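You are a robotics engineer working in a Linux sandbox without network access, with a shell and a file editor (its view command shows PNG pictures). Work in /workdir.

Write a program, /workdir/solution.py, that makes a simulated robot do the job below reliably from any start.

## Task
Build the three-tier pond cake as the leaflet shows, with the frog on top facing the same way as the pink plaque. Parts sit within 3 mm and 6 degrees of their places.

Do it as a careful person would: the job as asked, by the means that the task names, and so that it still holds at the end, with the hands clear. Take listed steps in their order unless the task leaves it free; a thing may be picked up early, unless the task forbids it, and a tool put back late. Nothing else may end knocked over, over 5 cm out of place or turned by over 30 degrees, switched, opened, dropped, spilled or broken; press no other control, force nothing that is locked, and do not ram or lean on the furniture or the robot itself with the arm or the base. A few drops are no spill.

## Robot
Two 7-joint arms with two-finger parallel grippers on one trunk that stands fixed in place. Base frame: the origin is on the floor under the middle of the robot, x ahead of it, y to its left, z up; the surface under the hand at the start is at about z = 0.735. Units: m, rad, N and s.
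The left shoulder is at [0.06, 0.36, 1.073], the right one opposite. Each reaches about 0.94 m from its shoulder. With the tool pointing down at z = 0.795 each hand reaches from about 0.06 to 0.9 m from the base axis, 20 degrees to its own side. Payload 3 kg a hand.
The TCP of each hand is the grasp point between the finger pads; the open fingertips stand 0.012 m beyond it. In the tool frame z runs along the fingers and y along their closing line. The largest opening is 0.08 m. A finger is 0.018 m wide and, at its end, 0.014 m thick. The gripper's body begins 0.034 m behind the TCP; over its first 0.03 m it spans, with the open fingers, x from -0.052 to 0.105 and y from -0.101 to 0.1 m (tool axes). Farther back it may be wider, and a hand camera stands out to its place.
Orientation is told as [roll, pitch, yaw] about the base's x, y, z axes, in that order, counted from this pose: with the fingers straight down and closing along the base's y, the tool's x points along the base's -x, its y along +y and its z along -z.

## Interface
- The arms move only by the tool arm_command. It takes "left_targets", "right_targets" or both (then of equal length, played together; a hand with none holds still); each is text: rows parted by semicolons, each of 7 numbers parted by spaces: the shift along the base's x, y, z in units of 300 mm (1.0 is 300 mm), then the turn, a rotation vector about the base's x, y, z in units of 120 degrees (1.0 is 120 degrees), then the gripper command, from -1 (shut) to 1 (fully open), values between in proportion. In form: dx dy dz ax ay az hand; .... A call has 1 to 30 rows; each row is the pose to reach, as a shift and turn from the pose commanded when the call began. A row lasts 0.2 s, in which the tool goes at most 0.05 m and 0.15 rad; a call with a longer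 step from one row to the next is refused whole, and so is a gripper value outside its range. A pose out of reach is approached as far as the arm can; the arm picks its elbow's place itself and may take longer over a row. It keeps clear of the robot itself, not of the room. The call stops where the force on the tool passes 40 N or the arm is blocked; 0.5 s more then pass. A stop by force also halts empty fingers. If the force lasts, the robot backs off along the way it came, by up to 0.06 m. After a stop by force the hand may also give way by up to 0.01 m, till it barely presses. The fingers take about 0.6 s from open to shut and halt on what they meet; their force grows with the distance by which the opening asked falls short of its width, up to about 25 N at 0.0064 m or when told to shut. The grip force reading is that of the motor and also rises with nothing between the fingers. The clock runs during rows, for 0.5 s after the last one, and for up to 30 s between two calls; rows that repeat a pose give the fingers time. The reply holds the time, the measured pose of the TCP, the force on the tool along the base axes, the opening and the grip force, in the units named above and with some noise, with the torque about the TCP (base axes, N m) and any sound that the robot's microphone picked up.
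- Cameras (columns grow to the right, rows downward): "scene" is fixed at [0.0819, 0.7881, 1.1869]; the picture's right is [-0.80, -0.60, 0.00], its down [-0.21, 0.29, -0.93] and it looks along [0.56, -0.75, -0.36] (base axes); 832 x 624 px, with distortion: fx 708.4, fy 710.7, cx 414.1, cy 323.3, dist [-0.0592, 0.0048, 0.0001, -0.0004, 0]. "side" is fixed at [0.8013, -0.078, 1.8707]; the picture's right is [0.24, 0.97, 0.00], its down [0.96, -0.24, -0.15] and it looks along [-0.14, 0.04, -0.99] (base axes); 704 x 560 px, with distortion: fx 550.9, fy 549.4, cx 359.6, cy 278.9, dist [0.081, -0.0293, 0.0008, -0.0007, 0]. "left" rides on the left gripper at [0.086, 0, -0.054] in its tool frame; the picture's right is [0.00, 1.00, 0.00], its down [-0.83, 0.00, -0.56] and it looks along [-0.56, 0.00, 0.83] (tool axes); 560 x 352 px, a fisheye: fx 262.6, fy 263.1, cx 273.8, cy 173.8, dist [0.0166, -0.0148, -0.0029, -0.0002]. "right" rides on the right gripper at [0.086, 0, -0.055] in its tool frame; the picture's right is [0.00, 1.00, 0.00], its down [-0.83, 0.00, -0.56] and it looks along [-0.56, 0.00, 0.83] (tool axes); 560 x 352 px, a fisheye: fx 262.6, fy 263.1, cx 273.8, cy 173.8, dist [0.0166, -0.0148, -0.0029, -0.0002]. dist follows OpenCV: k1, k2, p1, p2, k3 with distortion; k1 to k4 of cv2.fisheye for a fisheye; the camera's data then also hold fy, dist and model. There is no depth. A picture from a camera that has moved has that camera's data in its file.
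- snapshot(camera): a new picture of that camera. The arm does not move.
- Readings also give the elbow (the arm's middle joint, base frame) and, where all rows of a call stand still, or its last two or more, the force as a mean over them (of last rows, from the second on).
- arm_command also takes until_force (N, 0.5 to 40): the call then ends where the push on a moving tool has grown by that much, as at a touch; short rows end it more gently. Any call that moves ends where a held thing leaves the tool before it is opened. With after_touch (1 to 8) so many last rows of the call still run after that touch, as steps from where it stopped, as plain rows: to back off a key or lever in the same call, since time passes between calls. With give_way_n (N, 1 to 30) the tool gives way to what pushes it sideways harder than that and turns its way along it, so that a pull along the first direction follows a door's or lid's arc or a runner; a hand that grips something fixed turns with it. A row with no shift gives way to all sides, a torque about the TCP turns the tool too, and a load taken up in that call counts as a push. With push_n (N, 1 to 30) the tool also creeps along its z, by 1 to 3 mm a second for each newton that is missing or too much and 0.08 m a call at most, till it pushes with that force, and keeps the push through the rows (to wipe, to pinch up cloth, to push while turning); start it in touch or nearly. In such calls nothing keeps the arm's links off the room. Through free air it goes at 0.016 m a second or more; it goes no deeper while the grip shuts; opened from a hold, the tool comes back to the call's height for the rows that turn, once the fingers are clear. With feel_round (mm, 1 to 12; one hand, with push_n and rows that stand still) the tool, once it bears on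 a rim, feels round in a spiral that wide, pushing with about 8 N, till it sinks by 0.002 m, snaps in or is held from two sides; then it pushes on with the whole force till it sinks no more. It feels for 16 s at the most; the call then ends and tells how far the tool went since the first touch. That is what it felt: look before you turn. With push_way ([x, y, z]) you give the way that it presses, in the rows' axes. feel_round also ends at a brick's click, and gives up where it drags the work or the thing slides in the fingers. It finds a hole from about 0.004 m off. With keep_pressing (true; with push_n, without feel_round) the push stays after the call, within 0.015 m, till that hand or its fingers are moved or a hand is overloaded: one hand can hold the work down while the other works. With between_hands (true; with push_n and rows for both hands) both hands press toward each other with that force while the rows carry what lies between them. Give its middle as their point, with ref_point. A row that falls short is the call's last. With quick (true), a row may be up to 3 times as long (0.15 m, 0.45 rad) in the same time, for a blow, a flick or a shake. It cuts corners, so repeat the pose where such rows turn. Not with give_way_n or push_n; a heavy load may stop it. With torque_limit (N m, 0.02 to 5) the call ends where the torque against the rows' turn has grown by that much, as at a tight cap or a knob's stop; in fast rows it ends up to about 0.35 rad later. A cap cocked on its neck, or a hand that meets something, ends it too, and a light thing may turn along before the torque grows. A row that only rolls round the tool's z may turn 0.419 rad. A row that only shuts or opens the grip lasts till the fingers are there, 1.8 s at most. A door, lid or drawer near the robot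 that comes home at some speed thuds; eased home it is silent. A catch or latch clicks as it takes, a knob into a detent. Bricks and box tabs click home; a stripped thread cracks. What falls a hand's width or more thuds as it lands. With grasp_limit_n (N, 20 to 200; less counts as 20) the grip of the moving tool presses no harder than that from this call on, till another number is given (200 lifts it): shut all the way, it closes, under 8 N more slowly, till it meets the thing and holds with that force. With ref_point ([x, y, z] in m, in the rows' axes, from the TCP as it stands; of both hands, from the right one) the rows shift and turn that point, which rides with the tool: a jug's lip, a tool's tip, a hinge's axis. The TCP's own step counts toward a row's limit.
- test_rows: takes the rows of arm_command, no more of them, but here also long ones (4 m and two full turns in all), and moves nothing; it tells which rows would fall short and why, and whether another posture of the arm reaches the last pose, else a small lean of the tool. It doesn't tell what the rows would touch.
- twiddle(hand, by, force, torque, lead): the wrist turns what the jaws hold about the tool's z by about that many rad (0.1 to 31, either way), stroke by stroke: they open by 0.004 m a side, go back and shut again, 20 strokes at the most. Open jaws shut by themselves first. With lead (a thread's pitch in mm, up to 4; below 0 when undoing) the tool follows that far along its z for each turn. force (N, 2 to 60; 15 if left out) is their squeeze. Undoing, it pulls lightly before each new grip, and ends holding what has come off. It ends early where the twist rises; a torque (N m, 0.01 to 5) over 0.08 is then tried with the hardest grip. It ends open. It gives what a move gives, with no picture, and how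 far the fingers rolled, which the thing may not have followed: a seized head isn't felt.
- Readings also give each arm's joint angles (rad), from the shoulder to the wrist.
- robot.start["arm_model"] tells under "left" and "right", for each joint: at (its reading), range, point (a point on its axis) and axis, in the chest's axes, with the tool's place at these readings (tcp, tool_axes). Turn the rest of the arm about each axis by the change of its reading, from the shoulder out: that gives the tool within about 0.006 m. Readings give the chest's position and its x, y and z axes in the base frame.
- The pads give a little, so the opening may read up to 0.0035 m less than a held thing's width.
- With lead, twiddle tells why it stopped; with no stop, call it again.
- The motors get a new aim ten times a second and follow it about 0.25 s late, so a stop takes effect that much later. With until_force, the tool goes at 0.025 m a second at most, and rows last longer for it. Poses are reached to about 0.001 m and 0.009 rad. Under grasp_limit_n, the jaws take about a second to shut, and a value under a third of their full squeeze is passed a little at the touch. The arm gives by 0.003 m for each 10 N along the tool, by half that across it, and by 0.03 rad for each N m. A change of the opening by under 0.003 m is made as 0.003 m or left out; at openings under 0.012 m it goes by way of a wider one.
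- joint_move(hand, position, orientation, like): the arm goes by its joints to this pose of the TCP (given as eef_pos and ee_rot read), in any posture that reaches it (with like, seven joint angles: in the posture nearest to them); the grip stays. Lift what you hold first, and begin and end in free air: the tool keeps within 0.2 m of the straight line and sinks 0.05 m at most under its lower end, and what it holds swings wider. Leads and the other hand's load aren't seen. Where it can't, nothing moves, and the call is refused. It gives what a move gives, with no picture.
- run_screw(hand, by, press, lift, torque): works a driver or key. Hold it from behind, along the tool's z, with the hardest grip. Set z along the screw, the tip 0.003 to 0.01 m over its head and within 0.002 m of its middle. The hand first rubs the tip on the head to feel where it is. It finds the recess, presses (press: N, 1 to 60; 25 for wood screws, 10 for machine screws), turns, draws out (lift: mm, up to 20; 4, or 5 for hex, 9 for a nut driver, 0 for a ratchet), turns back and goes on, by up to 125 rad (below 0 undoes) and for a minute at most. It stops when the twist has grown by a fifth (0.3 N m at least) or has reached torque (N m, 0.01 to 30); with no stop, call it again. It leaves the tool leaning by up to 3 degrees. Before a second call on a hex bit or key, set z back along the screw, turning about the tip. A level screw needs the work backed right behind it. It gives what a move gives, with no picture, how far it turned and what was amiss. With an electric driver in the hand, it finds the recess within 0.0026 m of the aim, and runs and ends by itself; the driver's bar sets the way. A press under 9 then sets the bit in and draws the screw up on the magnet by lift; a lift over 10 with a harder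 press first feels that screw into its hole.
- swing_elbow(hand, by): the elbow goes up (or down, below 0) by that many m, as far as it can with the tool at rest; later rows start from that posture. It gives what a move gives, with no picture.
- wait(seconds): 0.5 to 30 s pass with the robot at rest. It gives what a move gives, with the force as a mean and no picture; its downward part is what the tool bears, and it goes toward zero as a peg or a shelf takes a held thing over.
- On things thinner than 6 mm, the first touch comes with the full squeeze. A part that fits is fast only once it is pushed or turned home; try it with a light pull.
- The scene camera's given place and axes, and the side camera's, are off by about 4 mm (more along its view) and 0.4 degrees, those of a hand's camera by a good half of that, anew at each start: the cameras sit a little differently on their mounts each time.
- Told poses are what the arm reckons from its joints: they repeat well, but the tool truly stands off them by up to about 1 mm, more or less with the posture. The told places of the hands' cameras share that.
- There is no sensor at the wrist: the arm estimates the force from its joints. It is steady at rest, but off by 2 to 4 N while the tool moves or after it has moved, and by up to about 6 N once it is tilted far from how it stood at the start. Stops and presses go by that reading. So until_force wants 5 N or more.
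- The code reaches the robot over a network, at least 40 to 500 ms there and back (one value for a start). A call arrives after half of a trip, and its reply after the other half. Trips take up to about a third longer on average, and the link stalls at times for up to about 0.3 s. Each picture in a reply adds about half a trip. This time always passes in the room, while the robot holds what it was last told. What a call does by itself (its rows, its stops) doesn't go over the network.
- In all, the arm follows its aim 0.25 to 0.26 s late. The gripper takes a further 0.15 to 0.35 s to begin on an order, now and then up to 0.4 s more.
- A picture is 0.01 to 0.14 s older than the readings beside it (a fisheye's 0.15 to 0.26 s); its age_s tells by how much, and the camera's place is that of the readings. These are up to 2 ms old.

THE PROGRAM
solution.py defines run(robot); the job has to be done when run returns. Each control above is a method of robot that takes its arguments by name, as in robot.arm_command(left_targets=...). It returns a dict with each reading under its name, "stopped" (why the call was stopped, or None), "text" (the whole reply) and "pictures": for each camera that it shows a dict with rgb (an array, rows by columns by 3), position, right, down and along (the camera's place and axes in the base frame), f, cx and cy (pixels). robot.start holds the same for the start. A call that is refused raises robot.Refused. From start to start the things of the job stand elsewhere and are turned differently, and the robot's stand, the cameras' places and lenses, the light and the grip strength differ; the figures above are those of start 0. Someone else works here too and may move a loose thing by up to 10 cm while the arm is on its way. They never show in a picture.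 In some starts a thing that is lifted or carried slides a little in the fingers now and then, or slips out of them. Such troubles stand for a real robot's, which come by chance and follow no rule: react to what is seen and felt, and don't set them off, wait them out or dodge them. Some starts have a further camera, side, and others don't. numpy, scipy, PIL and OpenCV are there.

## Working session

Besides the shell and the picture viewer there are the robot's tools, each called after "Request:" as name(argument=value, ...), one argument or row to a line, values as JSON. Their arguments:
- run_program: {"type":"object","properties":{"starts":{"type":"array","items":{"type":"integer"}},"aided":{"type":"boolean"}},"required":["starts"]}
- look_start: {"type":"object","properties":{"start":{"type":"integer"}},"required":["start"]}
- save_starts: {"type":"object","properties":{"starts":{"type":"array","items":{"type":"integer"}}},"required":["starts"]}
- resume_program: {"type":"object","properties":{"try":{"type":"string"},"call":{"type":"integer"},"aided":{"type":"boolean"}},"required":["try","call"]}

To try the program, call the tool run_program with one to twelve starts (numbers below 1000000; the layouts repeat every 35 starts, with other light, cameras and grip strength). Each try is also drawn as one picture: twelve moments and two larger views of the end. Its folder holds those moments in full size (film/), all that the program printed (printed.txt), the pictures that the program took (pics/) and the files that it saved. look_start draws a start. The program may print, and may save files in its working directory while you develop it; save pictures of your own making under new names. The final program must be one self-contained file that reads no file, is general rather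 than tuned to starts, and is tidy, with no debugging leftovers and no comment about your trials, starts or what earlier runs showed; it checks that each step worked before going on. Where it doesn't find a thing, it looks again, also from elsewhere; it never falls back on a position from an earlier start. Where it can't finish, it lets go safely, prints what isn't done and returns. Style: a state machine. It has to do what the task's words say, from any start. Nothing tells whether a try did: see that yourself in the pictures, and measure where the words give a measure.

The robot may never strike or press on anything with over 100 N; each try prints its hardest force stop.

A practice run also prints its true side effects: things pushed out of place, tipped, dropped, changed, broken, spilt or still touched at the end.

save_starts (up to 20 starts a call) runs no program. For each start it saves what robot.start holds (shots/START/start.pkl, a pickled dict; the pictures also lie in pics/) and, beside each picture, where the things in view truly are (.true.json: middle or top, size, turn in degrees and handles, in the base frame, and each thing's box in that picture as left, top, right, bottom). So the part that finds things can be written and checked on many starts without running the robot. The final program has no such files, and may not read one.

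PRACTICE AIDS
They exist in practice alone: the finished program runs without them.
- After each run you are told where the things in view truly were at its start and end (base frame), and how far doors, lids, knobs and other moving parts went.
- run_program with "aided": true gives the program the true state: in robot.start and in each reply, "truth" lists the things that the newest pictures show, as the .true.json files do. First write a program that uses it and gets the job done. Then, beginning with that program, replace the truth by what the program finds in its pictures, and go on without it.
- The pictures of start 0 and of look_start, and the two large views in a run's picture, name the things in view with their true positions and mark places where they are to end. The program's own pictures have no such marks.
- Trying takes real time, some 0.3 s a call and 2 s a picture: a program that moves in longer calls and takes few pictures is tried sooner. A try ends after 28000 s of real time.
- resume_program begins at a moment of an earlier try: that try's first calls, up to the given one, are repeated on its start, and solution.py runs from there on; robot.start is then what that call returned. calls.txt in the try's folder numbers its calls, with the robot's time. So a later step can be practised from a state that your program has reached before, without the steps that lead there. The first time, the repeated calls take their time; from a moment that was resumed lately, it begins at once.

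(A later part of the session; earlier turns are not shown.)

```bash
cd /workdir && cat src/i_job.py
```

```text
# ---------------------------------------------------------------- the job

# Where the hands look from at first, and where they look from next if that doesn't show all.
OVERVIEWS = (((0.42, 0.26), (0.42, -0.33)), ((0.56, 0.14), (0.56, -0.22)), ((0.36, 0.14), (0.36, -0.22)))
# The rounds of a search: the rows and columns of its raster over the table, and the distance to look from.
SEARCHES = ((2, 4, 0.27), (6, 12, 0.24), (7, 14, 0.16))
# Where to try again, in millimetres along and across the camera's view, when a pin has met the rim.
PECKS = ((0, 0), (0, 0), (2, 0), (-2, 0), (0, 2), (0, -2), (4, 0), (-4, 0), (2.5, 2.5), (-2.5, -2.5), (2.5, -2.5), (-2.5, 2.5))
MOST_SETBACKS, MOST_PLANS = 25, 120


class Job:
    """The state machine. Each state is a method that returns the next one."""

    def __init__(self, robot):
        self.robot = robot
        self.arms = {hand: Arm(robot, hand) for hand in HANDS}
        self.arm = self.arms["left"]
        self.world = self.move = None
        self.grip = self.firm = None     # a held part's pose in the tool's frame, and the direction in which that is sure
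        self.clues = []                  # where parts were last known to be before they went missing
        self.plans = self.setbacks = self.setbacks_in_a_row = self.pecks = 0

    def run(self):
        state = self.orient
        while state:
            try:
                state = state()
            except (Trouble, self.robot.Refused) as trouble:
                print(f"Setback: {trouble}")
                self.setbacks += 1
                self.setbacks_in_a_row += 1
                state = self.recover if self.setbacks <= MOST_SETBACKS + 3 else self.report

    # ---- what the states have in common

    @property
    def planner(self):
        return Planner(self.world, self.arms, 0.6 * self.setbacks_in_a_row, self.setbacks)

    def travel(self, hand, goal, terrain, opening=None):
        """Parks the other arm, then takes this one up, across and down to the goal."""
        if not self.arms[OTHER[hand]].at(PARKED[OTHER[hand]], 0.02, 0.2):
            self._follow_route(OTHER[hand], PARKED[OTHER[hand]], terrain, None)
        self._follow_route(hand, goal, terrain, opening)

    def _follow_route(self, hand, goal, terrain, opening):
        arm = self.arm = self.arms[hand]
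        load = np.zeros((0, 3)) if self.grip is None else apply(self.grip, self.move.part.kind.shape.hull)
        (start, _), angles = Space(hand, terrain).route(arm.tool, goal, max(arm.opening, opening or 0), load)
        arm.go(start)
        for leg in zip(angles, angles[1:]):
            arm.swing(*leg)
        if opening and abs(opening - arm.asked) > 1 * MM:
            arm.set_jaws(opening)
        arm.go(goal)

    def look_at(self, point, distance, but=(), **wishes):
        """A list with a new view of the point from about this distance; empty if no camera gets there."""
        terrain = self.world.terrain_unseen()
        found = self.planner.viewpoint(point, distance, terrain, self.world.terrain(but), **wishes)
        if found:
            self.travel(*found, terrain, WIDE)
        return [self.arm.look()] if found else []

    def lose(self, part):
        print(f"The {part.kind.name} is not where it should be.")
        self.clues.append(part.middle)
        self.world.forget(part)
        return self.survey

    def held(self):
        """The held part, at its present pose."""
        self.move.part.pose = self.arm.tool @ self.grip
        if self.arm.opening < 0.3 * self.move.part.kind.width:
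            raise Trouble(f"the {self.move.part.kind.name} has slipped out")
        return self.move.part

    def over_seat(self, height):
        """The tool frame that holds the part's foot so high over the rim of its seat."""
        goal = self.world.in_seat(self.move.seat, self.move.place @ self.grip)
        return shifted(goal @ np.linalg.inv(self.grip), UP * (self.move.part.kind.pin + height))

    # ---- finding things

    def orient(self):
        """Finds the cake, the racks and the leaflet from high up."""
        views = []
        for places in OVERVIEWS:
            for arm, (x, y) in zip(self.arms.values(), places):
                arm.jump(angles_for(arm.hand, frame((x, y, 1.12), tool_axes(0, 0)))[0])
                views.append(arm.look())
            cake = find_cake(views)
            racks = cake and find_fixture(views, RACKS, cake.pose[:3, 3] + (0, -0.285, 0), [0], 0.05)
            leaflet = racks and find_fixture(views, LEAFLET, racks.pose[:3, 3] + (0.19, 0.03, 0), np.arange(-20, 21, 4) * DEG, 0.05)
            if leaflet:
                self.world = World(cake, racks, leaflet)
                return self.calibrate
        raise Trouble("the cake, the racks and the leaflet are not all in sight")

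    def calibrate(self):
        """Looks at the cake from all round, which tells how it stands and how the cameras sit on the hands."""
        cake = self.world.cake
        views = [view for hand in HANDS for yaw in (60, -30, -130)
                 for view in self.look_at(cake.pose[:3, 3] + UP * 0.075, 0.175, hands=[hand], yaw=SIDE[hand] * yaw * DEG)]
        if len(views) > 3:
            pose, mounts = calibrate(views, CAKE.shape, turn_cake(views[::2], cake.pose))
            if all(judge([view], CAKE.shape, pose).quality > CAKE.least for view in views):
                cake.pose = pose
                for hand, arm in self.arms.items():
                    arm.camera = arm.camera @ mounts[hand]
                return self.survey
        self.world = None
        raise Trouble("the close views of the cake don't agree")

    def survey(self):
        """Looks for the parts that are missing: first where they were last, then ever more closely all over the table."""
        world, views = self.world, []
        clues = [np.r_[clue[:2], world.floor().top(clue)] for clue in self.clues]
        rounds = [(clues, 0.22)] * bool(clues) + [(world.raster(rows, columns), far) for rows, columns, far in SEARCHES]
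        for points, distance in rounds:
            if not any(map(world.missing, PARTS)):
                break
            for point in points:
                if not world.clear_views(views, point, 1.2 * distance if len(points) > 10 else 0.8 * distance):
                    views += self.look_at(point + UP * 0.02, distance)
            if not world.parts:
                world.refit_fixtures(views)
            for kind in PARTS:
                self._search(views, kind)
        self.clues = []
        return self.plan

    def _search(self, views, kind):
        world, doubtful = self.world, []
        for spot in world.spots(views, kind) if world.missing(kind) else ():
            if world.missing(kind) and not world.taken(spot):
                match = self._examine(views, kind, spot)
                if match.quality > 1.25 * kind.least:
                    world.parts.append(Thing(kind, match.pose))
                elif match.quality > kind.least:
                    doubtful.append(match)
        for match in sorted(doubtful, key=lambda match: -match.quality):
            part = Thing(kind, match.pose)
            if world.missing(kind) and not any(overlap(part, other) for other in world.parts):
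                world.parts.append(part)

    def _examine(self, views, kind, spot):
        """The best match for a part at a spot. It looks from nearer where the views so far leave a doubt."""
        world, best = self.world, Match(None, 0, 0)
        for view in world.clear_views(views, spot, kind.sight, kind.grip)[:1]:
            best = world.identify(view, kind, spot)
            if best.quality < 0.55 * kind.least:
                return best
            spot = np.r_[Thing(kind, best.pose).middle[:2], spot[2]]
            best = max(best, world.identify(view, kind, spot), key=lambda match: match.quality)
        if best.quality < 1.25 * kind.least and not world.clear_views(views, spot, 0.165):
            for view in self.look_at(spot + UP * 0.025, 0.14 if kind.topples else 0.2):
                views.append(view)
                best = world.identify(view, kind, spot)
        return best

    # ---- moving one part

    def plan(self):
        seats = self.world.open_seats()
        if not seats:
            return self.inspect
        self.plans += 1
        self.move = self.planner.next_move(seats) if self.plans < MOST_PLANS else None
        if not self.move:
            print(f"Step {seats[0].step} can't be done: a part is missing or can't be got at.")
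            return self.finish
        return self.approach

    def approach(self):
        """Goes over the part and sees that it still lies as planned."""
        world, move, part = self.world, self.move, self.move.part
        self.travel(move.hand, shifted(move.pick, UP * HOVER), world.terrain(), move.opening)
        view, planned = self.arm.look(), Thing(part.kind, part.pose)
        if world.shows(view, part):
            same = world.confirm(view, part, 6 * MM)
            other = world.identify(view, part.kind, np.r_[part.middle[:2], world.floor().top(part.middle)], but=[part])
            match = other if other.quality > same.quality * 1.15 else same
            if match.quality < 0.8 * part.kind.least:
                return self.lose(part)
            part.pose = match.pose
        if not alike(part, planned, 5 * MM, 10 * DEG):
            return self.plan
        move.pick = follow(move.pick, planned, part)
        return self.grasp

    def grasp(self):
        """Lowers the open jaws round the part, looks once more and shuts them."""
        world, arm, move, part = self.world, self.arm, self.move, self.move.part
        arm.go(shifted(move.pick, UP * HOVER))
        if not arm.feel_to(move.pick, 9, 5 * MM):
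            raise Trouble(f"the hand met something on its way down to the {part.kind.name}")
        arm.settle(move.pick)
        view, planned = arm.look(), Thing(part.kind, part.pose)
        if world.shows(view, part):
            match = world.confirm(view, part, 4 * MM)
            if match.quality < 0.6 * part.kind.least:
                raise Trouble(f"the {part.kind.name} is not between the fingers")
            part.pose = match.pose
        if not alike(part, planned, 1.5 * MM, 5 * DEG):
            arm.settle(follow(move.pick, planned, part))
        arm.set_jaws(0)
        if arm.opening < 0.3 * part.kind.width or move.seat and abs(arm.opening - part.kind.width) > 6 * MM:
            raise Trouble(f"the jaws did not shut rightly on the {part.kind.name}")
        self.grip, self.firm = np.linalg.inv(arm.tool) @ part.pose, arm.tool[2, :3]
        if move.seat:
            self.grip = centred(self.grip, part.kind)
        return self.carry

    def carry(self):
        move = self.move
        goal = self.over_seat(0.022) if move.seat else shifted(move.place, UP * 0.02)
        self.travel(move.hand, goal, self.world.terrain(but=[move.part]))
        self.held()
        self.pecks = 0
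        return self.align if move.seat else self.put_down

    def align(self):
        """Measures the part and its seat in one picture and brings the one just over the other."""
        world, arm, move = self.world, self.arm, self.move
        for _ in range(4):
            view, part = arm.look(), self.held()
            match = find_in_hand(view, part, arm.tool[:3, :3] @ self.firm, world.things(but=[part]))
            if match.quality > 0.5 * part.kind.least:
                part.pose, self.grip = match.pose, np.linalg.inv(arm.tool) @ match.pose
            if not world.refit_cake(view, world.carrier(move.seat)):
                raise Trouble(f"the {move.seat.carrier.name} is not where it should be")
            goal = self.over_seat(4 * MM)
            if not Space(move.hand, world.terrain(but=[part])).hand_clear(self.over_seat(-part.kind.pin / 2)[None], move.opening)[0]:
                raise Trouble(f"the {part.kind.name} is held so that the hand would hit the cake")
            if arm.at(goal, 1.5 * MM, 0.03):
                break
            arm.go(at_height(goal, max(goal[2, 3], arm.tool[2, 3] - 0.003)))
            arm.settle(goal)
        return self.insert

    def insert(self):
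        """Lowers the part by feel. On the rim it lifts it again, for another look or a try close by."""
        arm, move, pin = self.arm, self.move, self.move.part.kind.pin
        along, across = np.multiply(PECKS[self.pecks], MM)
        aside = along * np.cross(arm.tool[:3, 1], UP) + across * arm.tool[:3, 1]
        arm.settle(shifted(self.over_seat(3 * MM), aside))
        arm.feel_to(shifted(self.over_seat(-pin - 1.5 * MM), aside), 6, 2 * MM)
        left = self.held().pose[2, 3] - self.world.seat_pose(move.seat)[2, 3]
        if left < pin / 2:
            return self.release
        self.pecks += 1
        if abs(left - pin) > 2 * MM:
            self.grip = np.linalg.inv(arm.tool) @ shifted(move.part.pose, UP * (pin - left))
            self.firm = arm.tool[2, :3]
        arm.go(shifted(arm.tool, UP * 5 * MM))
        if self.pecks == len(PECKS):
            raise Trouble(f"the {move.part.kind.name} does not go into its seat")
        return self.align if self.pecks % 6 == 1 else self.insert

    def put_down(self):
        self.arm.feel_to(self.move.place, 6, 3 * MM)
        return self.release

    def release(self):
        arm, move, part = self.arm, self.move, self.held()
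        arm.set_jaws(move.opening)
        self.grip = None
        part.pose = self.world.in_seat(move.seat, part.pose) if move.seat else at_rest(part).pose
        arm.go(shifted(arm.tool, UP * HOVER), 0.015)
        return self.verify if move.seat else self.plan

    def verify(self):
        """Sees that the part has stayed in its seat."""
        world, seat, part = self.world, self.move.seat, self.move.part
        match = self._seen_seated(self.arm.look(), seat, part)
        if not match or not alike(Thing(part.kind, match.pose), part, SEATED_SHIFT, SEATED_TURN):
            for view in self.look_at(part.middle, 0.15, but=[part], yaw=yaw_of(self.arm.tool) + np.pi / 2):
                match = self._seen_seated(view, seat, part)
        if not match:
            return self.lose(part)
        part.pose = match.pose
        world.open_seats()
        if seat.part is not part:
            raise Trouble(f"the {part.kind.name} does not sit right")
        self.setbacks_in_a_row = 0
        return self.plan

    def _seen_seated(self, view, seat, part):
        world = self.world
        world.refit_cake(view, world.carrier(seat))
        part.pose = world.in_seat(seat, part.pose)
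        match = world.confirm(view, part, 4 * MM)
        return match if match.quality > 0.7 * part.kind.least and match.shown > 0.2 else None

    # ---- trouble, and the end

    def recover(self):
        """Gets the hand empty and clear, and then looks at things anew."""
        arm = self.arm
        if self.grip is not None and arm.opening > 0.3 * self.move.part.kind.width:
            return self.unload
        if self.world:
            arm.set_jaws(self.move.opening if self.move and arm.asked == 0 else arm.asked)
            arm.go(at_height(arm.tool, max(arm.tool[2, 3], min(arm.tool[2, 3] + 0.06, 1.05))))
        if self.grip is not None:
            self.grip = None
            self.lose(self.move.part)
        if self.setbacks >= MOST_SETBACKS:
            return self.finish
        return self.survey if self.world else self.orient

    def unload(self):
        """Plans to put the held part on the table."""
        arm, part = self.arm, self.held()
        space, planner = Space(arm.hand, self.world.terrain(but=[part])), self.planner
        for cost, place, _ in planner.set_downs(space, part, arm.tool, self.move.opening, planner.free_spots(part)):
            self.move = replace(self.move, place=place, seat=None)
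            return self.carry
        raise Trouble(f"there is no room to put the {part.kind.name} down")

    def inspect(self):
        return self.finish

    def finish(self):
        if self.world:
            self.travel(self.arm.hand, PARKED[self.arm.hand], self.world.terrain_unseen())
        return self.report

    def report(self):
        empty = [f"{seat.kind.name} (step {seat.step})" for seat in self.world.seats if not seat.part] if self.world else ["all"]
        print("Not done: " + ", ".join(empty) + "." if empty else "The pond cake is built.")


def run(robot):
    Job(robot).run()
```

```bash
cd /workdir && for f in common.py trace.py recorder.py build.sh survey_close.py t_s.py t_c.py m2.py fitmodel.py t_plan.py layouts.py; do echo "#### $f"; cat dev/$f; done
```

```text
#### common.py
import sys, glob, json, pickle, time
sys.path.insert(0,'/workdir/dev')
from PIL import Image
def _src(names):
    return ''.join(open(f).read() for f in sorted(glob.glob('/workdir/src/*.py')) if f.split('/')[-1][0] in names)
import os
_f='/tmp/_all%d.py'%os.getpid(); open(_f,'w').write(_src('abcdefghijk'))
exec(compile(open(_f).read(),_f,'exec'))
from cam import start as load_start, truth as load_truth
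def tool_of(r,h): return frame(r[h+'_eef_pos'],Rotation.from_euler('xyz',r[h+'_ee_rot']).as_matrix()@np.diag([-1.,1,-1]))
from types import SimpleNamespace as NS
def fake_view(p,hand,tool,opening,camera):
    v=View(p,NS(hand=hand,tool=tool,opening=opening,camera=camera)); v.told=v.pose; return v
def told_camera(st,h): return np.linalg.inv(tool_of(st,h))@told_pose(st['pictures'][h])
def start_views(s):
    st=load_start(s)
    return {c:fake_view(st['pictures'][c],c,tool_of(st,c),0.08,told_camera(st,c)) for c in HANDS}
def sheet(ims,out,cols,scale=1):
    h=max(i.shape[0] for i in ims);w=max(i.shape[1] for i in ims); rows=-(-len(ims)//cols)
    W=np.zeros((rows*h,cols*w,3),np.uint8)
    for k,i in enumerate(ims):
        if i.ndim==2: i=np.dstack([i]*3)
        W[k//cols*h:k//cols*h+i.shape[0],k%cols*w:k%cols*w+i.shape[1]]=i
    if scale!=1: W=cv2.resize(W,None,fx=scale,fy=scale,interpolation=cv2.INTER_AREA if scale<1 else cv2.INTER_CUBIC)
    Image.fromarray(W).save('/workdir/pics/'+out)
def load_run(run):
    """list of (tag, view, truth, hand) for the snapshots of a recorded run, and the log"""
    d=f'/workdir/runs/{run}'; L=pickle.load(open(d+'/log.pkl','rb'))
    files=[f for f in sorted(glob.glob(d+'/pics/*.png'),key=lambda f:int(f.split('/')[-1].split('_')[0]) if f.split('/')[-1][0].isdigit() else -1) if f.split('/')[-1][0].isdigit() and not f.split('/')[-1].startswith('000')]
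    out=[]; last=L[0][2]; k=0
    for i,(n,kw,r,tag) in enumerate(L):
        if 'left_eef_pos' in r: last=r
        if n=='snapshot':
            c=kw['camera']; f=files[k]; k+=1; assert f.endswith(c+'.png'),(f,c)
            p=dict(r['pictures'][c]); p['rgb']=np.array(Image.open(f).convert('RGB'))
            if c not in HANDS: continue
            v=fake_view(p,c,tool_of(last,c),last[c+'_opening'],told_camera(L[0][2],c))
            v.picture=p; v.call=i; v.file=f; v.hand=c; v.tag=tag; v.truth=r.get('truth',[])
            out.append(v)
    return out,L
def crop(v,point,half=60,scale=4,im=None):
    u=v.project(np.array(point,float)); im=v.rgb if im is None else im
    M=np.array([[scale,0,scale*(half-u[0])],[0,scale,scale*(half-u[1])]],float)
    return cv2.warpAffine(im,M,(2*half*scale,2*half*scale),flags=cv2.INTER_CUBIC),M
def draw(v,items,point,half=56,scale=4,gamma=0.8,text=None):
    im,M=crop(v,point,half,scale); im=(255*(im/255)**gamma).astype(np.uint8)
    for it in items:
        t=Trace(v,it[0],it[1]); col=it[2] if len(it)>2 else (255,0,0)
        for u,n,l in zip(t.pixels,t.normals,t.lengths):
            if l<=0: continue
            d=np.array([n[1],-n[0]])*min(l,2)*0.35
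            a,b=[tuple(int(x) for x in np.round((M[:,:2]@q+M[:,2])*16)) for q in (u-d,u+d)]
            cv2.line(im,a,b,col,1,cv2.LINE_AA,4)
    if text: cv2.putText(im,str(text),(3,14),0,0.45,(255,255,0),1,cv2.LINE_AA)
    return im
KINDS={k.name:k for k in PARTS+(CAKE,RACKS,LEAFLET)}
def run_views(run):
    V,L=load_run(run); M=None
    if 'mount' in L[V[-1].call][2].get('state',{}):
        c=L[V[-1].call][2]['state']['things'][0][1]; M=calibrate([v for v in V if v.tag[0]=='calibrate'],CAKE.shape,c)[1]
    for v in V:
        st=v.state=L[v.call][2].get('state')
        if st:
            v.pose=v.told@M[v.hand] if M else v.tool@st['camera']
            if st['things']:
                T=[Thing(KINDS[n],p.copy()) for n,p in st['things']]; v.things=T
                v.part=T[st['part']] if st['part'] not in (None,False) else None
                if v.part and st['grip'] is not None: v.part.pose=v.tool@st['grip']
    return {v.call:v for v in V},L
def world_of(v):
    W=World(*v.things[:3]); W.parts=v.things[3:]; W.open_seats(); return W
def calls(L,a,b):
    for i in range(a,b):
        n,kw,r,tag=L[i]
        if n=='snapshot': print(i,'snap',kw['camera'],tag); continue
        if 'refused' in r: print(i,n,kw,r); continue
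        h=kw.get('hand') or ('left' if 'left_targets' in kw else 'right')
        rows=kw.get(h+'_targets','').split(';')
        print(i,n[:5],tag and tag[0],h[0],len(rows),{k:v for k,v in kw.items() if k in('until_force',)},f"t{r['t']:.1f}",np.round(np.array(r[h+'_eef_pos'])*1000,1),np.round(r[h+'_ee_rot'],3),'F',np.round(r[h+'_ft_force'],1),f"o{r[h+'_opening']*1000:.1f}",r.get('stopped') or '')
#### trace.py


# ---- development only: prints what the states measure
_T0 = [0]
_now = lambda job: next((l[2]["t"] for l in reversed(job.robot.log) if "t" in l[2]), 0)
import time as _tm


def _fmt(pose):
    return f"{np.round(pose[:3, 3] * 1000, 1).tolist()} ax {np.round(pose[:3, 2], 2).tolist()} yaw {yaw_of(pose) / DEG:.0f}"


def _wrap_state(name):
    inner = getattr(Job, name)

    def state(self):
        self.robot.tag = (name, self.move and self.move.part.kind.name)
        extra = ""
        if name == "approach":
            m = self.move
            extra = (f"{m.part.kind.name} {m.hand} cost {m.cost:.1f} {_fmt(m.part.pose)} tilt {np.degrees(np.arcsin(-m.pick[2, 0])):.0f}"
                     f"/{np.degrees(np.arcsin(-m.place[2, 0])):.0f} -> {m.seat and np.round(m.seat.place[:2, 3] * 1000).tolist()}")
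        print(f"[{len(self.robot.log) - 1} t{_now(self):.0f} cpu{_tm.process_time():.0f}] {name} {extra}")
        try:
            return inner(self)
        finally:
            if name == "insert" and self.grip is not None:
                print(f"    left {((self.arm.tool @ self.grip)[2, 3] - self.world.seat_pose(self.move.seat)[2, 3]) * 1000:.1f} pecks {self.pecks}")
            if name == "grasp":
                print(f"    opening {self.arm.opening * 1000:.1f}")
            if name in ("survey", "calibrate") and self.world:
                import pickle
                pickle.dump(([(t.kind.name, t.pose) for t in self.world.things()], {h: a.camera for h, a in self.arms.items()}), open(f"world_{len(self.robot.log)}.pkl", "wb"))
    state.__name__ = name
    setattr(Job, name, state)


for _n in "orient calibrate survey plan approach grasp carry align insert put_down release verify recover unload inspect finish".split():
    _wrap_state(_n)
_CALL = [None]


def _spy(owner, name, text):
    inner = getattr(owner, name) if owner else globals()[name]

    def spy(*a, **k):
        before = text(None, *a, **k)
        r = inner(*a, **k)
        print("   ", name, text((r, before), *a, **k))
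        return r
    setattr(owner, name, spy) if owner else globals().__setitem__(name, spy)


def _d(a, b, kind):
    A, B = Thing(kind, a), Thing(kind, b)
    return f"d {np.round((A.middle - B.middle) * 1000, 1).tolist()} foot {np.round((a - b)[:3, 3] * 1000, 1).tolist()} lean {np.degrees(np.arccos(np.clip(a[:3, 2] @ b[:3, 2], -1, 1))):.1f} spin {yaw_of(np.linalg.inv(b) @ a) / DEG:.0f}"


_spy(World, "confirm", lambda r, w, v, part, reach: r and f"{part.kind.name} q {r[0].quality:.2f} shown {r[0].shown:.2f} {_d(r[0].pose, part.pose, part.kind)}")
_spy(World, "identify", lambda r, w, v, kind, spot, but=(): r and f"{kind.name} at {np.round(spot * 1000).tolist()} from {np.linalg.norm(v.eye - spot) * 1000:.0f} v{v.number} q {r[0].quality:.2f} " + (_fmt(r[0].pose) if r[0].pose is not None else ""))
_spy(World, "refit_cake", lambda r, w, v, c: c.pose if r is None else f"{c.kind.name} {r[0]} {_d(c.pose, r[1], c.kind)} q %.2f shown %.2f" % judge([v], c.kind.shape, c.pose, w.things(but=[c]))[1:])
_spy(None, "find_in_hand", lambda r, v, part, firm, cover: r and f"q {r[0].quality:.2f} shown {r[0].shown:.2f} {_d(r[0].pose, part.pose, part.kind)}")
_spy(None, "find_fixture", lambda r, views, kind, *a: r and f"{kind.name} " + (f"{_fmt(r[0].pose)} q {judge(views, kind.shape, r[0].pose, blur=2.0).quality:.2f}" if r[0] else "None"))
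_spy(None, "calibrate", lambda r, views, *a: r and f"{_fmt(r[0][0])} q {[round(float(judge([v], CAKE.shape, r[0][0]).quality), 2) for v in views]}")
_look = Arm.look


def _numbered_look(self):
    view = _look(self)
    view.number = len(self.robot.log) - 1
    job = _JOB[0]
    self.robot.log[-1][2]["state"] = dict(camera=self.camera, things=job.world and [(t.kind.name, t.pose.copy()) for t in job.world.things()],
                                          grip=job.grip, firm=job.firm, seat=job.move and job.move.seat and job.world.seat_pose(job.move.seat),
                                          part=job.move and job.world and job.move.part in job.world.things() and job.world.things().index(job.move.part))
    return view


Arm.look = _numbered_look
_JOB = [None]
_init = Job.__init__


def _job_init(self, robot):
    _JOB[0] = self
    _init(self, robot)


Job.__init__ = _job_init
#### recorder.py


# ---- development only: records every call
import pickle as _pickle, time as _time


class _Recorder:
    def __init__(self, robot):
        self._robot, self.Refused, self.start = robot, robot.Refused, robot.start
        self.log = [("start", {}, self._light(robot.start), None)]
        self.tag = None
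        self.t0 = _time.time()

    @staticmethod
    def _light(reply):
        r = dict(reply)
        r["pictures"] = {c: {k: v for k, v in p.items() if k != "rgb"} for c, p in (reply.get("pictures") or {}).items()}
        return r

    def __getattr__(self, name):
        def call(**kw):
            t = _time.time()
            try:
                reply = getattr(self._robot, name)(**kw)
            except self.Refused as e:
                self.log.append((name, kw, {"refused": str(e)}, self.tag))
                raise
            light = self._light(reply)
            light["wall"] = (t - self.t0, _time.time() - t)
            self.log.append((name, kw, light, self.tag))
            return reply
        return call


_run = run


def run(robot):
    rec = _Recorder(robot)
    try:
        _run(rec)
    finally:
        _pickle.dump(rec.log, open("log.pkl", "wb"))
        print("calls", len(rec.log), "wall", round(_time.time() - rec.t0), "in calls", round(sum(l[2].get("wall", (0, 0))[1] for l in rec.log)))
#### build.sh
#!/bin/bash
# usage: build.sh [extra files]; writes solution.py = src + extras + recorder
cd /workdir; cat src/*.py "$@" dev/recorder.py > solution.py; python -m py_compile solution.py && wc -l solution.py
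#### survey_close.py


def _stop(self):
    for t in self.world.parts: print("PART", t.kind.name, _fmt(t.pose))
    first = int(self.world.cake.pose[0, 3] * 1e5) % 3
    for kind in PARTS[first::3]:
        for part in [p for p in self.world.parts if p.kind is kind][:1]:
            self.move = Move(0, "left", part, None, None, 0.08)
            self.robot.tag = ("close", kind.name)
            for yaw in (0, 120, -120, 60):
                try:
                    for view in self.look_at(part.middle, 0.125 if kind.topples else 0.17, but=[part], yaw=yaw * DEG):
                        part.pose = self.world.confirm(view, part, 0.004).pose
                except Trouble as e:
                    print(e)

    print("MISSING", {k.name: self.world.missing(k) for k in PARTS if self.world.missing(k)})
    self.report = lambda: None
    return self.finish
Job.plan = _stop
#### t_s.py
from common import *
V,L=run_views(sys.argv[1])
if len(sys.argv)==2:
    print(' '.join(f"{c}:{v.tag[0][:3]}{'' if not v.tag[1] else '-'+v.tag[1][0]+v.tag[1].split()[-1][0]}" for c,v in V.items())); sys.exit()
ims=[]
half=int(os.environ.get('H',50)); sc=int(os.environ.get('S',4))
for a in sys.argv[2:]:
    v=V[int(a)]; p=v.part
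    items=[(p.kind.shape,p.pose)]
    if v.tag[0] in('align','verify'): items+=[(t.kind.shape,t.pose,(0,0,255)) for t in v.things if t is not p and gap(t.middle,p.middle)<0.12]
    ims.append(draw(v,items,p.middle,half,sc,text=f'{a} {v.tag}'))
sheet(ims,'tmp.png',int(os.environ.get('C',3)))
#### t_c.py
from common import *
L=pickle.load(open(f'/workdir/runs/{sys.argv[1]}/log.pkl','rb'))
a=[int(x) for x in sys.argv[2:]]
for x,y in zip(a[::2],a[1::2]): calls(L,x,y); print()
#### m2.py
from fitmodel import *
np.set_printoptions(precision=1,suppress=True,linewidth=200)
R={}
def items(runs,kinds,near=0.19,where=None):
    out=[]
    for run in runs:
        if run not in R: R[run]=run_views(run)[0]
        mine=[]
        for v in R[run].values():
            if not v.state or not v.state['things'] or v.tag[0] in('orient','calibrate'): continue
            for t in v.things:
                if t.kind not in kinds or (t is v.part and v.state['grip'] is not None) or np.linalg.norm(v.eye-t.middle)>near or not t.upright: continue
                seated=t.pose[2,3]>0.76
                if not (t is v.part and v.tag[0] in('approach','grasp','verify') or t.kind in(MIDDLE_TIER,SMALL_TIER,LILY_PAD) and seated and v.tag[0] in('align','verify')): continue
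                if where is not None and seated!=where: continue
                cover=[o for o in v.things if o is not t]
                if judge([v],t.kind.shape,t.pose,cover).shown<0.55 or np.linalg.norm(v.project(t.middle)-v.centre)>170: continue
                it=next((it for it in mine if np.linalg.norm(it['pose'][:3,3]-t.pose[:3,3])<0.008),None)
                if not it: it=dict(views=[],cover={},pose=t.pose,kind=t.kind,run=run,free=slides([1.5*MM,1.5*MM,(0.5 if seated else 0.05)*MM])+[pivot(UP,t.middle,3*DEG)]); mine.append(it)
                if v.tag[0] in('grasp','verify') and t is v.part: it['pose']=world_of(v).confirm(v,t,0.004).pose
                it['views'].append(v); it['cover'][v.call]=cover
        out+=mine
    return out
def show(its,S,n=9,half=70,sc=3,out='tmp.png'):
    al=[(np.linalg.norm(v.eye-Thing(it['kind'],it['fit']).middle),v,it) for it in its for v in it['views']]; al.sort(key=lambda x:x[0])
    al=al[:max(n,len(al)//2)]; al=[al[k] for k in np.unique(np.linspace(0,len(al)-1,n).astype(int))]
    sheet([draw(v,[(S,it['fit'])],Thing(it['kind'],it['fit']).middle,half,sc,text=f"{v.call} q{judge([v],S,it['fit'],it['cover'][v.call]).quality:.2f}") for d,v,it in al],out,3)
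def go(runs,kinds,make,x0,sig=0.7,**k):
    its=items(runs,kinds,**k); x,S=fit_dims(make,x0,sig,its,reaches=(2.5,2.5,2,2,1.5,1.5,1,1,1))
    q=[judge([v],S,it['fit'],it['cover'][v.call]).quality for it in its for v in it['views']]
    print(kinds[0].name,len(its),len(q),'q %.2f min %.2f'%(np.mean(q),np.min(q)),'\n',np.array(x0,float),'\n',x,'dz seated',np.array([(it['fit']-it['pose'])[2,3]*1000 for it in its if it['pose'][2,3]>0.76]))
    return its,S
def pillar(p):
    rp,hp,rc,hc,r,h,rt,ht,r1,r2,h2=p
    return Shape([drum(rp,0,hp),drum(rc,hp,hc,weight=0.6),drum(r,hc,h,weight=0.6),drum(rt,h,ht-1.5,weight=0),disc(rt,ht),disc(rt,h,weight=0.5),disc(r1,ht,weight=0.4),disc(r2,h2)])
def small(p):
    rb,hb,r,h,rp,hp=p
    return Shape([drum(rb,0,hb,weight=0.15),drum(r,hb,h),drum(rp,h,hp)])
def pad(p):
    return Shape([drum(24, 0, 2.5, weight=0), disc(p[0], p[1], weight=0.5), disc(p[2], p[3], weight=0.7), disc(p[4], p[5], weight=0.7),disc(p[6], p[7], weight=0.5), disc(p[8], p[9])])
def middle(p):
    rb,z0,z1,r,z2,rp,z3,rq,z4,zs,ro,ri,zi=p
    return Shape([drum(rb,z0,z1,weight=0.3),drum(r,z1,z2,weight=0.5),drum(rp,z2,z3),drum(rq,z3,z4)]+[m for at in TIER_HOLES for m in (disc(ro,zs,at),disc(ri,zi,at,0.5))])
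def rush(p):
    rp,rd,zd,rs,rh,z0,z1,re,e0,e1=p
    return Shape([drum(rp,0,15,weight=0.5),drum(rd,zd-0.6,zd),drum(rs,zd,z0),drum(rh,z0,z1),drum(re,e0,e1,weight=0.5)])
def lily(p):
    rb,z0,z1,s,dz,l,w=p
    petals = [solid("egg", (*(radius * s/10 * heading(angle))[:2], 22+(height-22)*s/10+dz),(l, w, 1.1), euler("ZY", angle, -rise * DEG))
              for count, first, radius, height, rise in ((10, 0, 11.4, 26.3, 32), (8, 0, 8.2, 28.8, 54), (6, 17, 4.6, 29.4, 73))
              for angle in (first + np.arange(count) * 360 / count) * DEG]
    return Shape([drum(2.25, 0, z0), drum(rb, z0, z1, weight=0.7),solid("egg", (0, 0, 22+7.4*s/10+dz), np.array([3.3, 3.3, 2.3]) * s/10)] + petals)
if __name__=='__main__':
    runs=sys.argv[2:]; w=sys.argv[1]
    if 'p' in w: show(*go(runs,[PILLAR],pillar,(4,15,10,18,8.7,57.5,10,60.3,5.5,4.2,59),0.4),out='tmp_p.png',half=75,n=6)
    if 's' in w: show(*go(runs,[SMALL_TIER],small,(27.5,4,25.5,34,4,49.5)),out='tmp_s.png',half=110,sc=2,n=6)
    if 'd' in w: show(*go(runs,[LILY_PAD],pad,(25.2,0,26,14,24.1,15,23.9,3,4.6,3.2)),out='tmp_d.png',half=110,sc=2,n=6)
    if 'm' in w: show(*go(runs,[MIDDLE_TIER],middle,(65.7,10,14.6,58.3,56,11.1,90,4.7,103.6,57.4,5.4,2.4,56.4)),out='tmp_m.png',half=150,sc=1,n=6)
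    if 'b' in w: show(*go(runs,[BULRUSH],rush,(2.2,6,15.6,2,6.3,45.5,72.4,2.9,41.6,76.4)),out='tmp_b.png',half=75,n=6)
    if 'l' in w: show(*go(runs,[PINK_LILY,YELLOW_LILY],lily,(12.7,15,22,10,0,8.8,3.4)),out='tmp_l.png',half=56,sc=4,n=6)
    if 'w' in w: show(*go(runs,[WHITE_LILY],lily,(10.3,15,22,8.1,0.5,7.1,2.75)),out='tmp_w.png',half=45,sc=5,n=6)
#### fitmodel.py
from common import *
def fit_dims(make,x0,sig,items,mounts=None,reaches=(4,4,3,3,3,2,2,2,1.5,1.5,1.2,1,1)):
    """items: list of dict(views,pose,free). Fits dims + poses (+ mounts per hand)."""
    x0=np.array(x0,float); sig=np.array(sig,float)*np.ones(len(x0))
    MF=slides([2*MM]*3)+pivots([0.3*DEG]*3,np.zeros(3))
    keys=sorted({getattr(v,'mk',v.hand) for it in items for v in it['views']}) if mounts else []
    n=len(x0); off=[n]
    for it in items: off.append(off[-1]+len(it['free']))
    a=np.zeros(off[-1]+6*len(keys))
    for reach in reaches:
        x=x0+a[:n]*sig; S=make(x); rows=[]
        others=[make(x+0.01*sig*np.eye(n)[k]) for k in range(n)]
        for i,it in enumerate(items):
            it['fit']=pose=motion(it['free'],a[off[i]:off[i+1]])@it['pose']
            for v in it['views']:
                if keys:
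                    m=off[-1]+6*keys.index(getattr(v,'mk',v.hand)); v.pose=v.told@motion(MF,a[m:m+6])
                t=Trace(v,S,pose,it.get("cover",{}).get(v.call,())); R=np.zeros((len(t.points),len(a)))
                R[:,off[i]:off[i+1]]=t.rates(it['free'])
                if keys: R[:,m:m+6]=t.rates([-v.pose@G@np.linalg.inv(v.pose) for G in MF])
                loc=apply(np.linalg.inv(pose),t.points)
                U=apply(S.unmaps,loc)  # P,N,3
                rr=np.sqrt(dot(U*S.round,U)); d=np.maximum(rr,(abs(U)*(1-S.round)).max(-1))
                isdisc=np.array([s.form=='disc' for s in S.solids])[:,None]
                own=np.where(isdisc,abs(rr-1)+1e-3*abs(U[...,2]),abs(d-1)+1e-7).argmin(0); u=U[own,np.arange(len(own))]
                for k,O in enumerate(others):
                    q=np.einsum('nij,nj->ni',O.maps[own][:,:3,:3],u)+O.maps[own][:,:3,3]
                    R[:,k]=dot(v.project(apply(pose,q))-t.pixels,t.normals)*100
                rows.append((R,*t.misses(reach)))
        a=solve(rows,a)
    x=x0+a[:n]*sig
    if keys: print('mounts',{k:np.round(a[off[-1]+6*i:off[-1]+6*i+6]*[2,2,2,.3,.3,.3],2) for i,k in enumerate(keys)})
    return x,make(x)
#### t_plan.py
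from layouts import *
cv2.setNumThreads(1)
class FakeArm:
    def __init__(s,h): s.hand=h; s.tool=PARKED[h]
    _way=Arm._way; at=Arm.at
def tilt(t): return np.degrees(np.arcsin(-t[2,0]))
def scatter(W,kind,rng,lying):
    ter=W.terrain()
    while True:
        p=W.racks.pose[:3,3]+[rng.uniform(-0.2,0.12),rng.uniform(-0.22,0.3),0]
        if ter.top(p,0.035)<TABLE_Z+0.001 and np.hypot(*p[:2])<0.92:
            ways=list(resting_poses(kind,p)); w=ways[int(lying)]
            W.parts.append(Thing(kind,w[rng.integers(len(w))])); return
def sim(s,flip,verbose=False):
    W=true_world(s,flip); rng=np.random.default_rng(s+100*flip)
    for k in (PINK_LILY,WHITE_LILY): scatter(W,k,rng,rng.random()<0.4)
    arms={h:FakeArm(h) for h in HANDS}; notes=[]; t0=time.time(); tr=0; worst=0
    for n in range(40):
        open_=[x for x in W.seats if not x.part]
        if not open_: break
        seats=[x for x in open_ if x.step==open_[0].step]
        m=Planner(W,arms).next_move(seats)
        if not m:
            notes.append(f'NOPLAN step {seats[0].step} '+str([(np.round((p.middle-W.cake.pose[:3,3])[:2]*1000),round(p.pose[2,2]),np.round(p.pose[:2,2],1)) for k in {x.kind for x in seats} for p in W.loose(k)])+str([np.round(x.place[:2,3]*1000) for x in seats])); pickle.dump(([(t.kind.name,t.pose) for t in W.things()],[(x.part and W.parts.index(x.part)) for x in W.seats]),open(f'/tmp/stuck{s}.pkl','wb')); break
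        part=m.part; grip=np.linalg.inv(m.pick)@part.pose; arm=arms[m.hand]; o=arms[OTHER[m.hand]]
        t1=time.time()
        try:
            if not o.at(PARKED[o.hand],0.01,0.1): Space(o.hand,W.terrain()).route(o.tool,PARKED[o.hand],0.05,np.zeros((0,3))); o.tool=PARKED[o.hand]
            _,a=Space(m.hand,W.terrain()).route(arm.tool,shifted(m.pick,UP*HOVER),m.opening,np.zeros((0,3)))
            _,b=Space(m.hand,W.terrain(but=[part])).route(m.pick,shifted(m.place,UP*HOVER),m.opening,apply(grip,part.kind.shape.hull))
            if len(a)>2 or len(b)>2: notes.append(f'via{len(a)}{len(b)}')
        except Trouble as e: notes.append(f'NOROUTE {part.kind.name}')
        tr+=time.time()-t1
        arm.tool=shifted(m.place,UP*HOVER)
        line=f'{part.kind.name} ax{part.pose[2,2]:.0f} {m.hand[0]} t{tilt(m.pick):.0f}/{tilt(m.place):.0f} c{m.cost:.1f}'+('' if m.seat else ' TABLE')
        if verbose: print(line,np.round(part.middle*1000),np.round(m.place[:3,3]*1000))
        if not m.seat or m.cost>2.5 or not part.upright: notes.append(line)
        part.pose=m.place@grip
        if m.seat: m.seat.part=part
        else: part.pose=at_rest(part).pose
    print(s,flip,f'{n} moves {time.time()-t0:.0f}s (routes {tr:.0f})','; '.join(notes),flush=True)
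def main():
    a=sys.argv[1:]
    for s in [int(x) for x in a[1:]]: sim(s,int(a[0]),len(a)==2)
def stuck(s):
    T,S=pickle.load(open(f'/tmp/stuck{s}.pkl','rb')); K={k.name:k for k in PARTS+(CAKE,RACKS,LEAFLET)}
    T=[Thing(K[n],p) for n,p in T]; W=World(*T[:3]); W.parts=T[3:]
    for x,i in zip(W.seats,S): x.part=None if i is None else W.parts[i]
    o=[x for x in W.seats if not x.part]; seats=[x for x in o if x.step==o[0].step]
    return W,seats,[p for k in {x.kind for x in seats} for p in W.loose(k)]
def why(W,part,hands=HANDS):
    for h in hands:
        sp=Space(h,W.terrain(but=[part]),part); out=[]
        def rate(tools,opening,watched=None):
            a,f=angles_for(h,tools); arm=sp._arm_clear(a)
            fi=sp.others.under(apply(tools,fingers(opening)),0.004,0.0012); cu=sp.terrain.under(apply(tools,CUFF),0.016,0.008); pa=sp.terrain.under(apply(tools,PALM),0.008,0.003)
            r,f2=angles_for(h,shifted(tools,UP*0.12)); f2&=abs(r-a).max(1)<0.9
            ch=np.select([~f,~fi,~pa,~cu,~arm,~f2],list('-FPCAU'),'o')
            out.append(f'{tilt(tools[0]):4.0f} '+''.join(ch)); return np.full(len(tools),np.inf)
        sp.rate=rate; list(picks(sp,part,np.array([0,25,-25,90])*DEG))
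        if part.lying: out=[out[k][:5]+' '.join(o[5:] for o in out[k:k+8]) for k in range(0,len(out),8)]
        if any(set(o[5:])-set('- ') for o in out): print(h); print('\n'.join(out))
def picture(W,part):
    ter=W.terrain(); h=ter.spread[0]; im=cv2.applyColorMap(np.clip((h-TABLE_Z)*1800,0,255).astype(np.uint8),cv2.COLORMAP_JET)[...,::-1].copy()
    c=((part.middle[:2]-MAP_CORNER)/CELL).astype(int); cv2.circle(im,(int(c[1]),int(c[0])),16,(255,255,255),1)
    return im[50:500,50:700][::-1,::-1]
if __name__=='__main__': main()
#### layouts.py
from common import *
NAME={'cake pillar':PILLAR,'lily pad':LILY_PAD,'middle cake tier':MIDDLE_TIER,'pink sugar lily':PINK_LILY,'small cake tier':SMALL_TIER,'sugar frog':FROG,'white sugar lily':WHITE_LILY,'yellow sugar lily':YELLOW_LILY}
def true_thing(t,flip=False):
    kind=NAME[t['name']]; h=t['size'][2]
    R=euler('ZY',(t['yaw']+90+180*flip)*DEG,t['tilt']*DEG) if t['tilt']>5 else euler('Z',(t['yaw']-90)*DEG)
    return Thing(kind,frame(np.array(t['centre'])-R[:,2]*h/2,R))
def true_world(s,flip=False):
    T=load_truth(s); c=[t for t in T if 'large' in t['name']][0]
    cake=Thing(CAKE,standing(*c['centre'][:2],TABLE_Z,(c['yaw']-90)*DEG))
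    f=f'/tmp/fix{s}.pkl'
    if not os.path.exists(f):
        V=[v for k,v in start_views(s).items()]
        racks=find_fixture(V,RACKS,cake.pose[:3,3]+[0,-0.285,0],[0],0.05)
        rp=racks.pose if racks else standing(*(cake.pose[:2,3]+[0,-0.285]),TABLE_Z)
        leaf=find_fixture(V,LEAFLET,rp[:3,3]+[0.19,0.03,0],np.arange(-20,21,4)*DEG,0.05)
        print(s,'racks',racks and np.round((rp-cake.pose)[:2,3]*1000),'leaf',leaf and (np.round((leaf.pose-rp)[:2,3]*1000),round(yaw_of(leaf.pose)/DEG)))
        pickle.dump((rp,leaf.pose if leaf else shifted(rp,[0.2,0.02,0])),open(f,'wb'))
    r,l=pickle.load(open(f,'rb'))
    W=World(cake,Thing(RACKS,r),Thing(LEAFLET,l))
    W.parts=[true_thing(t,flip) for t in T if t['name'] in NAME]
    W.parts+=[Thing(BULRUSH,r@standing(0.064,y,0.006)) for y in(-0.096,-0.032,0.032)]
    return W
if __name__=='__main__':
    for s in range(35):
        W=true_world(s); print(s,'missing',{k.name:W.missing(k) for k in PARTS if W.missing(k)})
```

```bash
cd /workdir && ls runs | tail -15; grep -v "^    identify" runs/016_start7/printed.txt | cut -c1-200 | head -40; ls runs/016_start7 runs/016_start7/film
```

```text
014_start0
014_start1
015_start0
016_start12
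016_start13
016_start14
016_start15
016_start16
016_start2
016_start22
016_start26
016_start27
016_start5
016_start6
016_start7
[0 t0 cpu0] orient 
    find_fixture large cake [724.8, -93.6, 735.0] ax [0.0, 0.0, 1.0] yaw -130 q 0.44
    find_fixture racks [734.7, -365.3, 735.0] ax [0.0, 0.0, 1.0] yaw 0 q 0.53
    find_fixture leaflet [958.0, -302.7, 735.0] ax [0.0, 0.0, 1.0] yaw -3 q 0.97
[6 t6 cpu2] calibrate 
    calibrate [732.9, -91.1, 735.0] ax [0.0, 0.0, 1.0] yaw -179 q [1.25, 1.17, 1.28, 1.29, 1.31, 1.35]
[27 t40 cpu5] survey 
Setback: there is no free way for the right arm
[30 t46 cpu5] recover 
[32 t50 cpu5] survey 
Setback: there is no free way for the right arm
[32 t50 cpu5] recover 
[34 t52 cpu5] survey 
Setback: there is no free way for the right arm
[34 t52 cpu5] recover 
[35 t54 cpu5] survey 
Setback: there is no free way for the right arm
[35 t54 cpu5] recover 
[36 t55 cpu5] survey 
Setback: there is no free way for the right arm
[36 t55 cpu5] recover 
[37 t56 cpu5] survey 
Setback: there is no free way for the right arm
[37 t56 cpu6] recover 
[38 t58 cpu6] survey 
Setback: there is no free way for the right arm
[38 t58 cpu6] recover 
[39 t59 cpu6] survey 
Setback: there is no free way for the right arm
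[39 t59 cpu6] recover 
[40 t60 cpu6] survey 
Setback: there is no free way for the right arm
[40 t60 cpu6] recover 
[41 t62 cpu6] survey 
Setback: there is no free way for the right arm
[41 t62 cpu6] recover 
[42 t63 cpu6] survey 
Setback: there is no free way for the right arm
[42 t63 cpu6] recover 
[43 t64 cpu6] survey 
runs/016_start7:
calls.txt
film
film.png
log.pkl
pics
printed.txt
solution.py
world_28.pkl
world_31.pkl
world_33.pkl
world_35.pkl
world_36.pkl
world_37.pkl
world_38.pkl
world_39.pkl
world_40.pkl
world_41.pkl
world_42.pkl
world_43.pkl
world_44.pkl
world_45.pkl
world_46.pkl
world_47.pkl
world_48.pkl
world_49.pkl
world_50.pkl
world_51.pkl
world_52.pkl
world_53.pkl
world_54.pkl
world_55.pkl
world_56.pkl
world_57.pkl

runs/016_start7/film:
00_0s.png
01_5s.png
02_18s.png
03_25s.png
04_30s.png
05_45s.png
06_51s.png
07_62s.png
08_67s.png
09_73s.png
10_83s.png
11_87s.png
```

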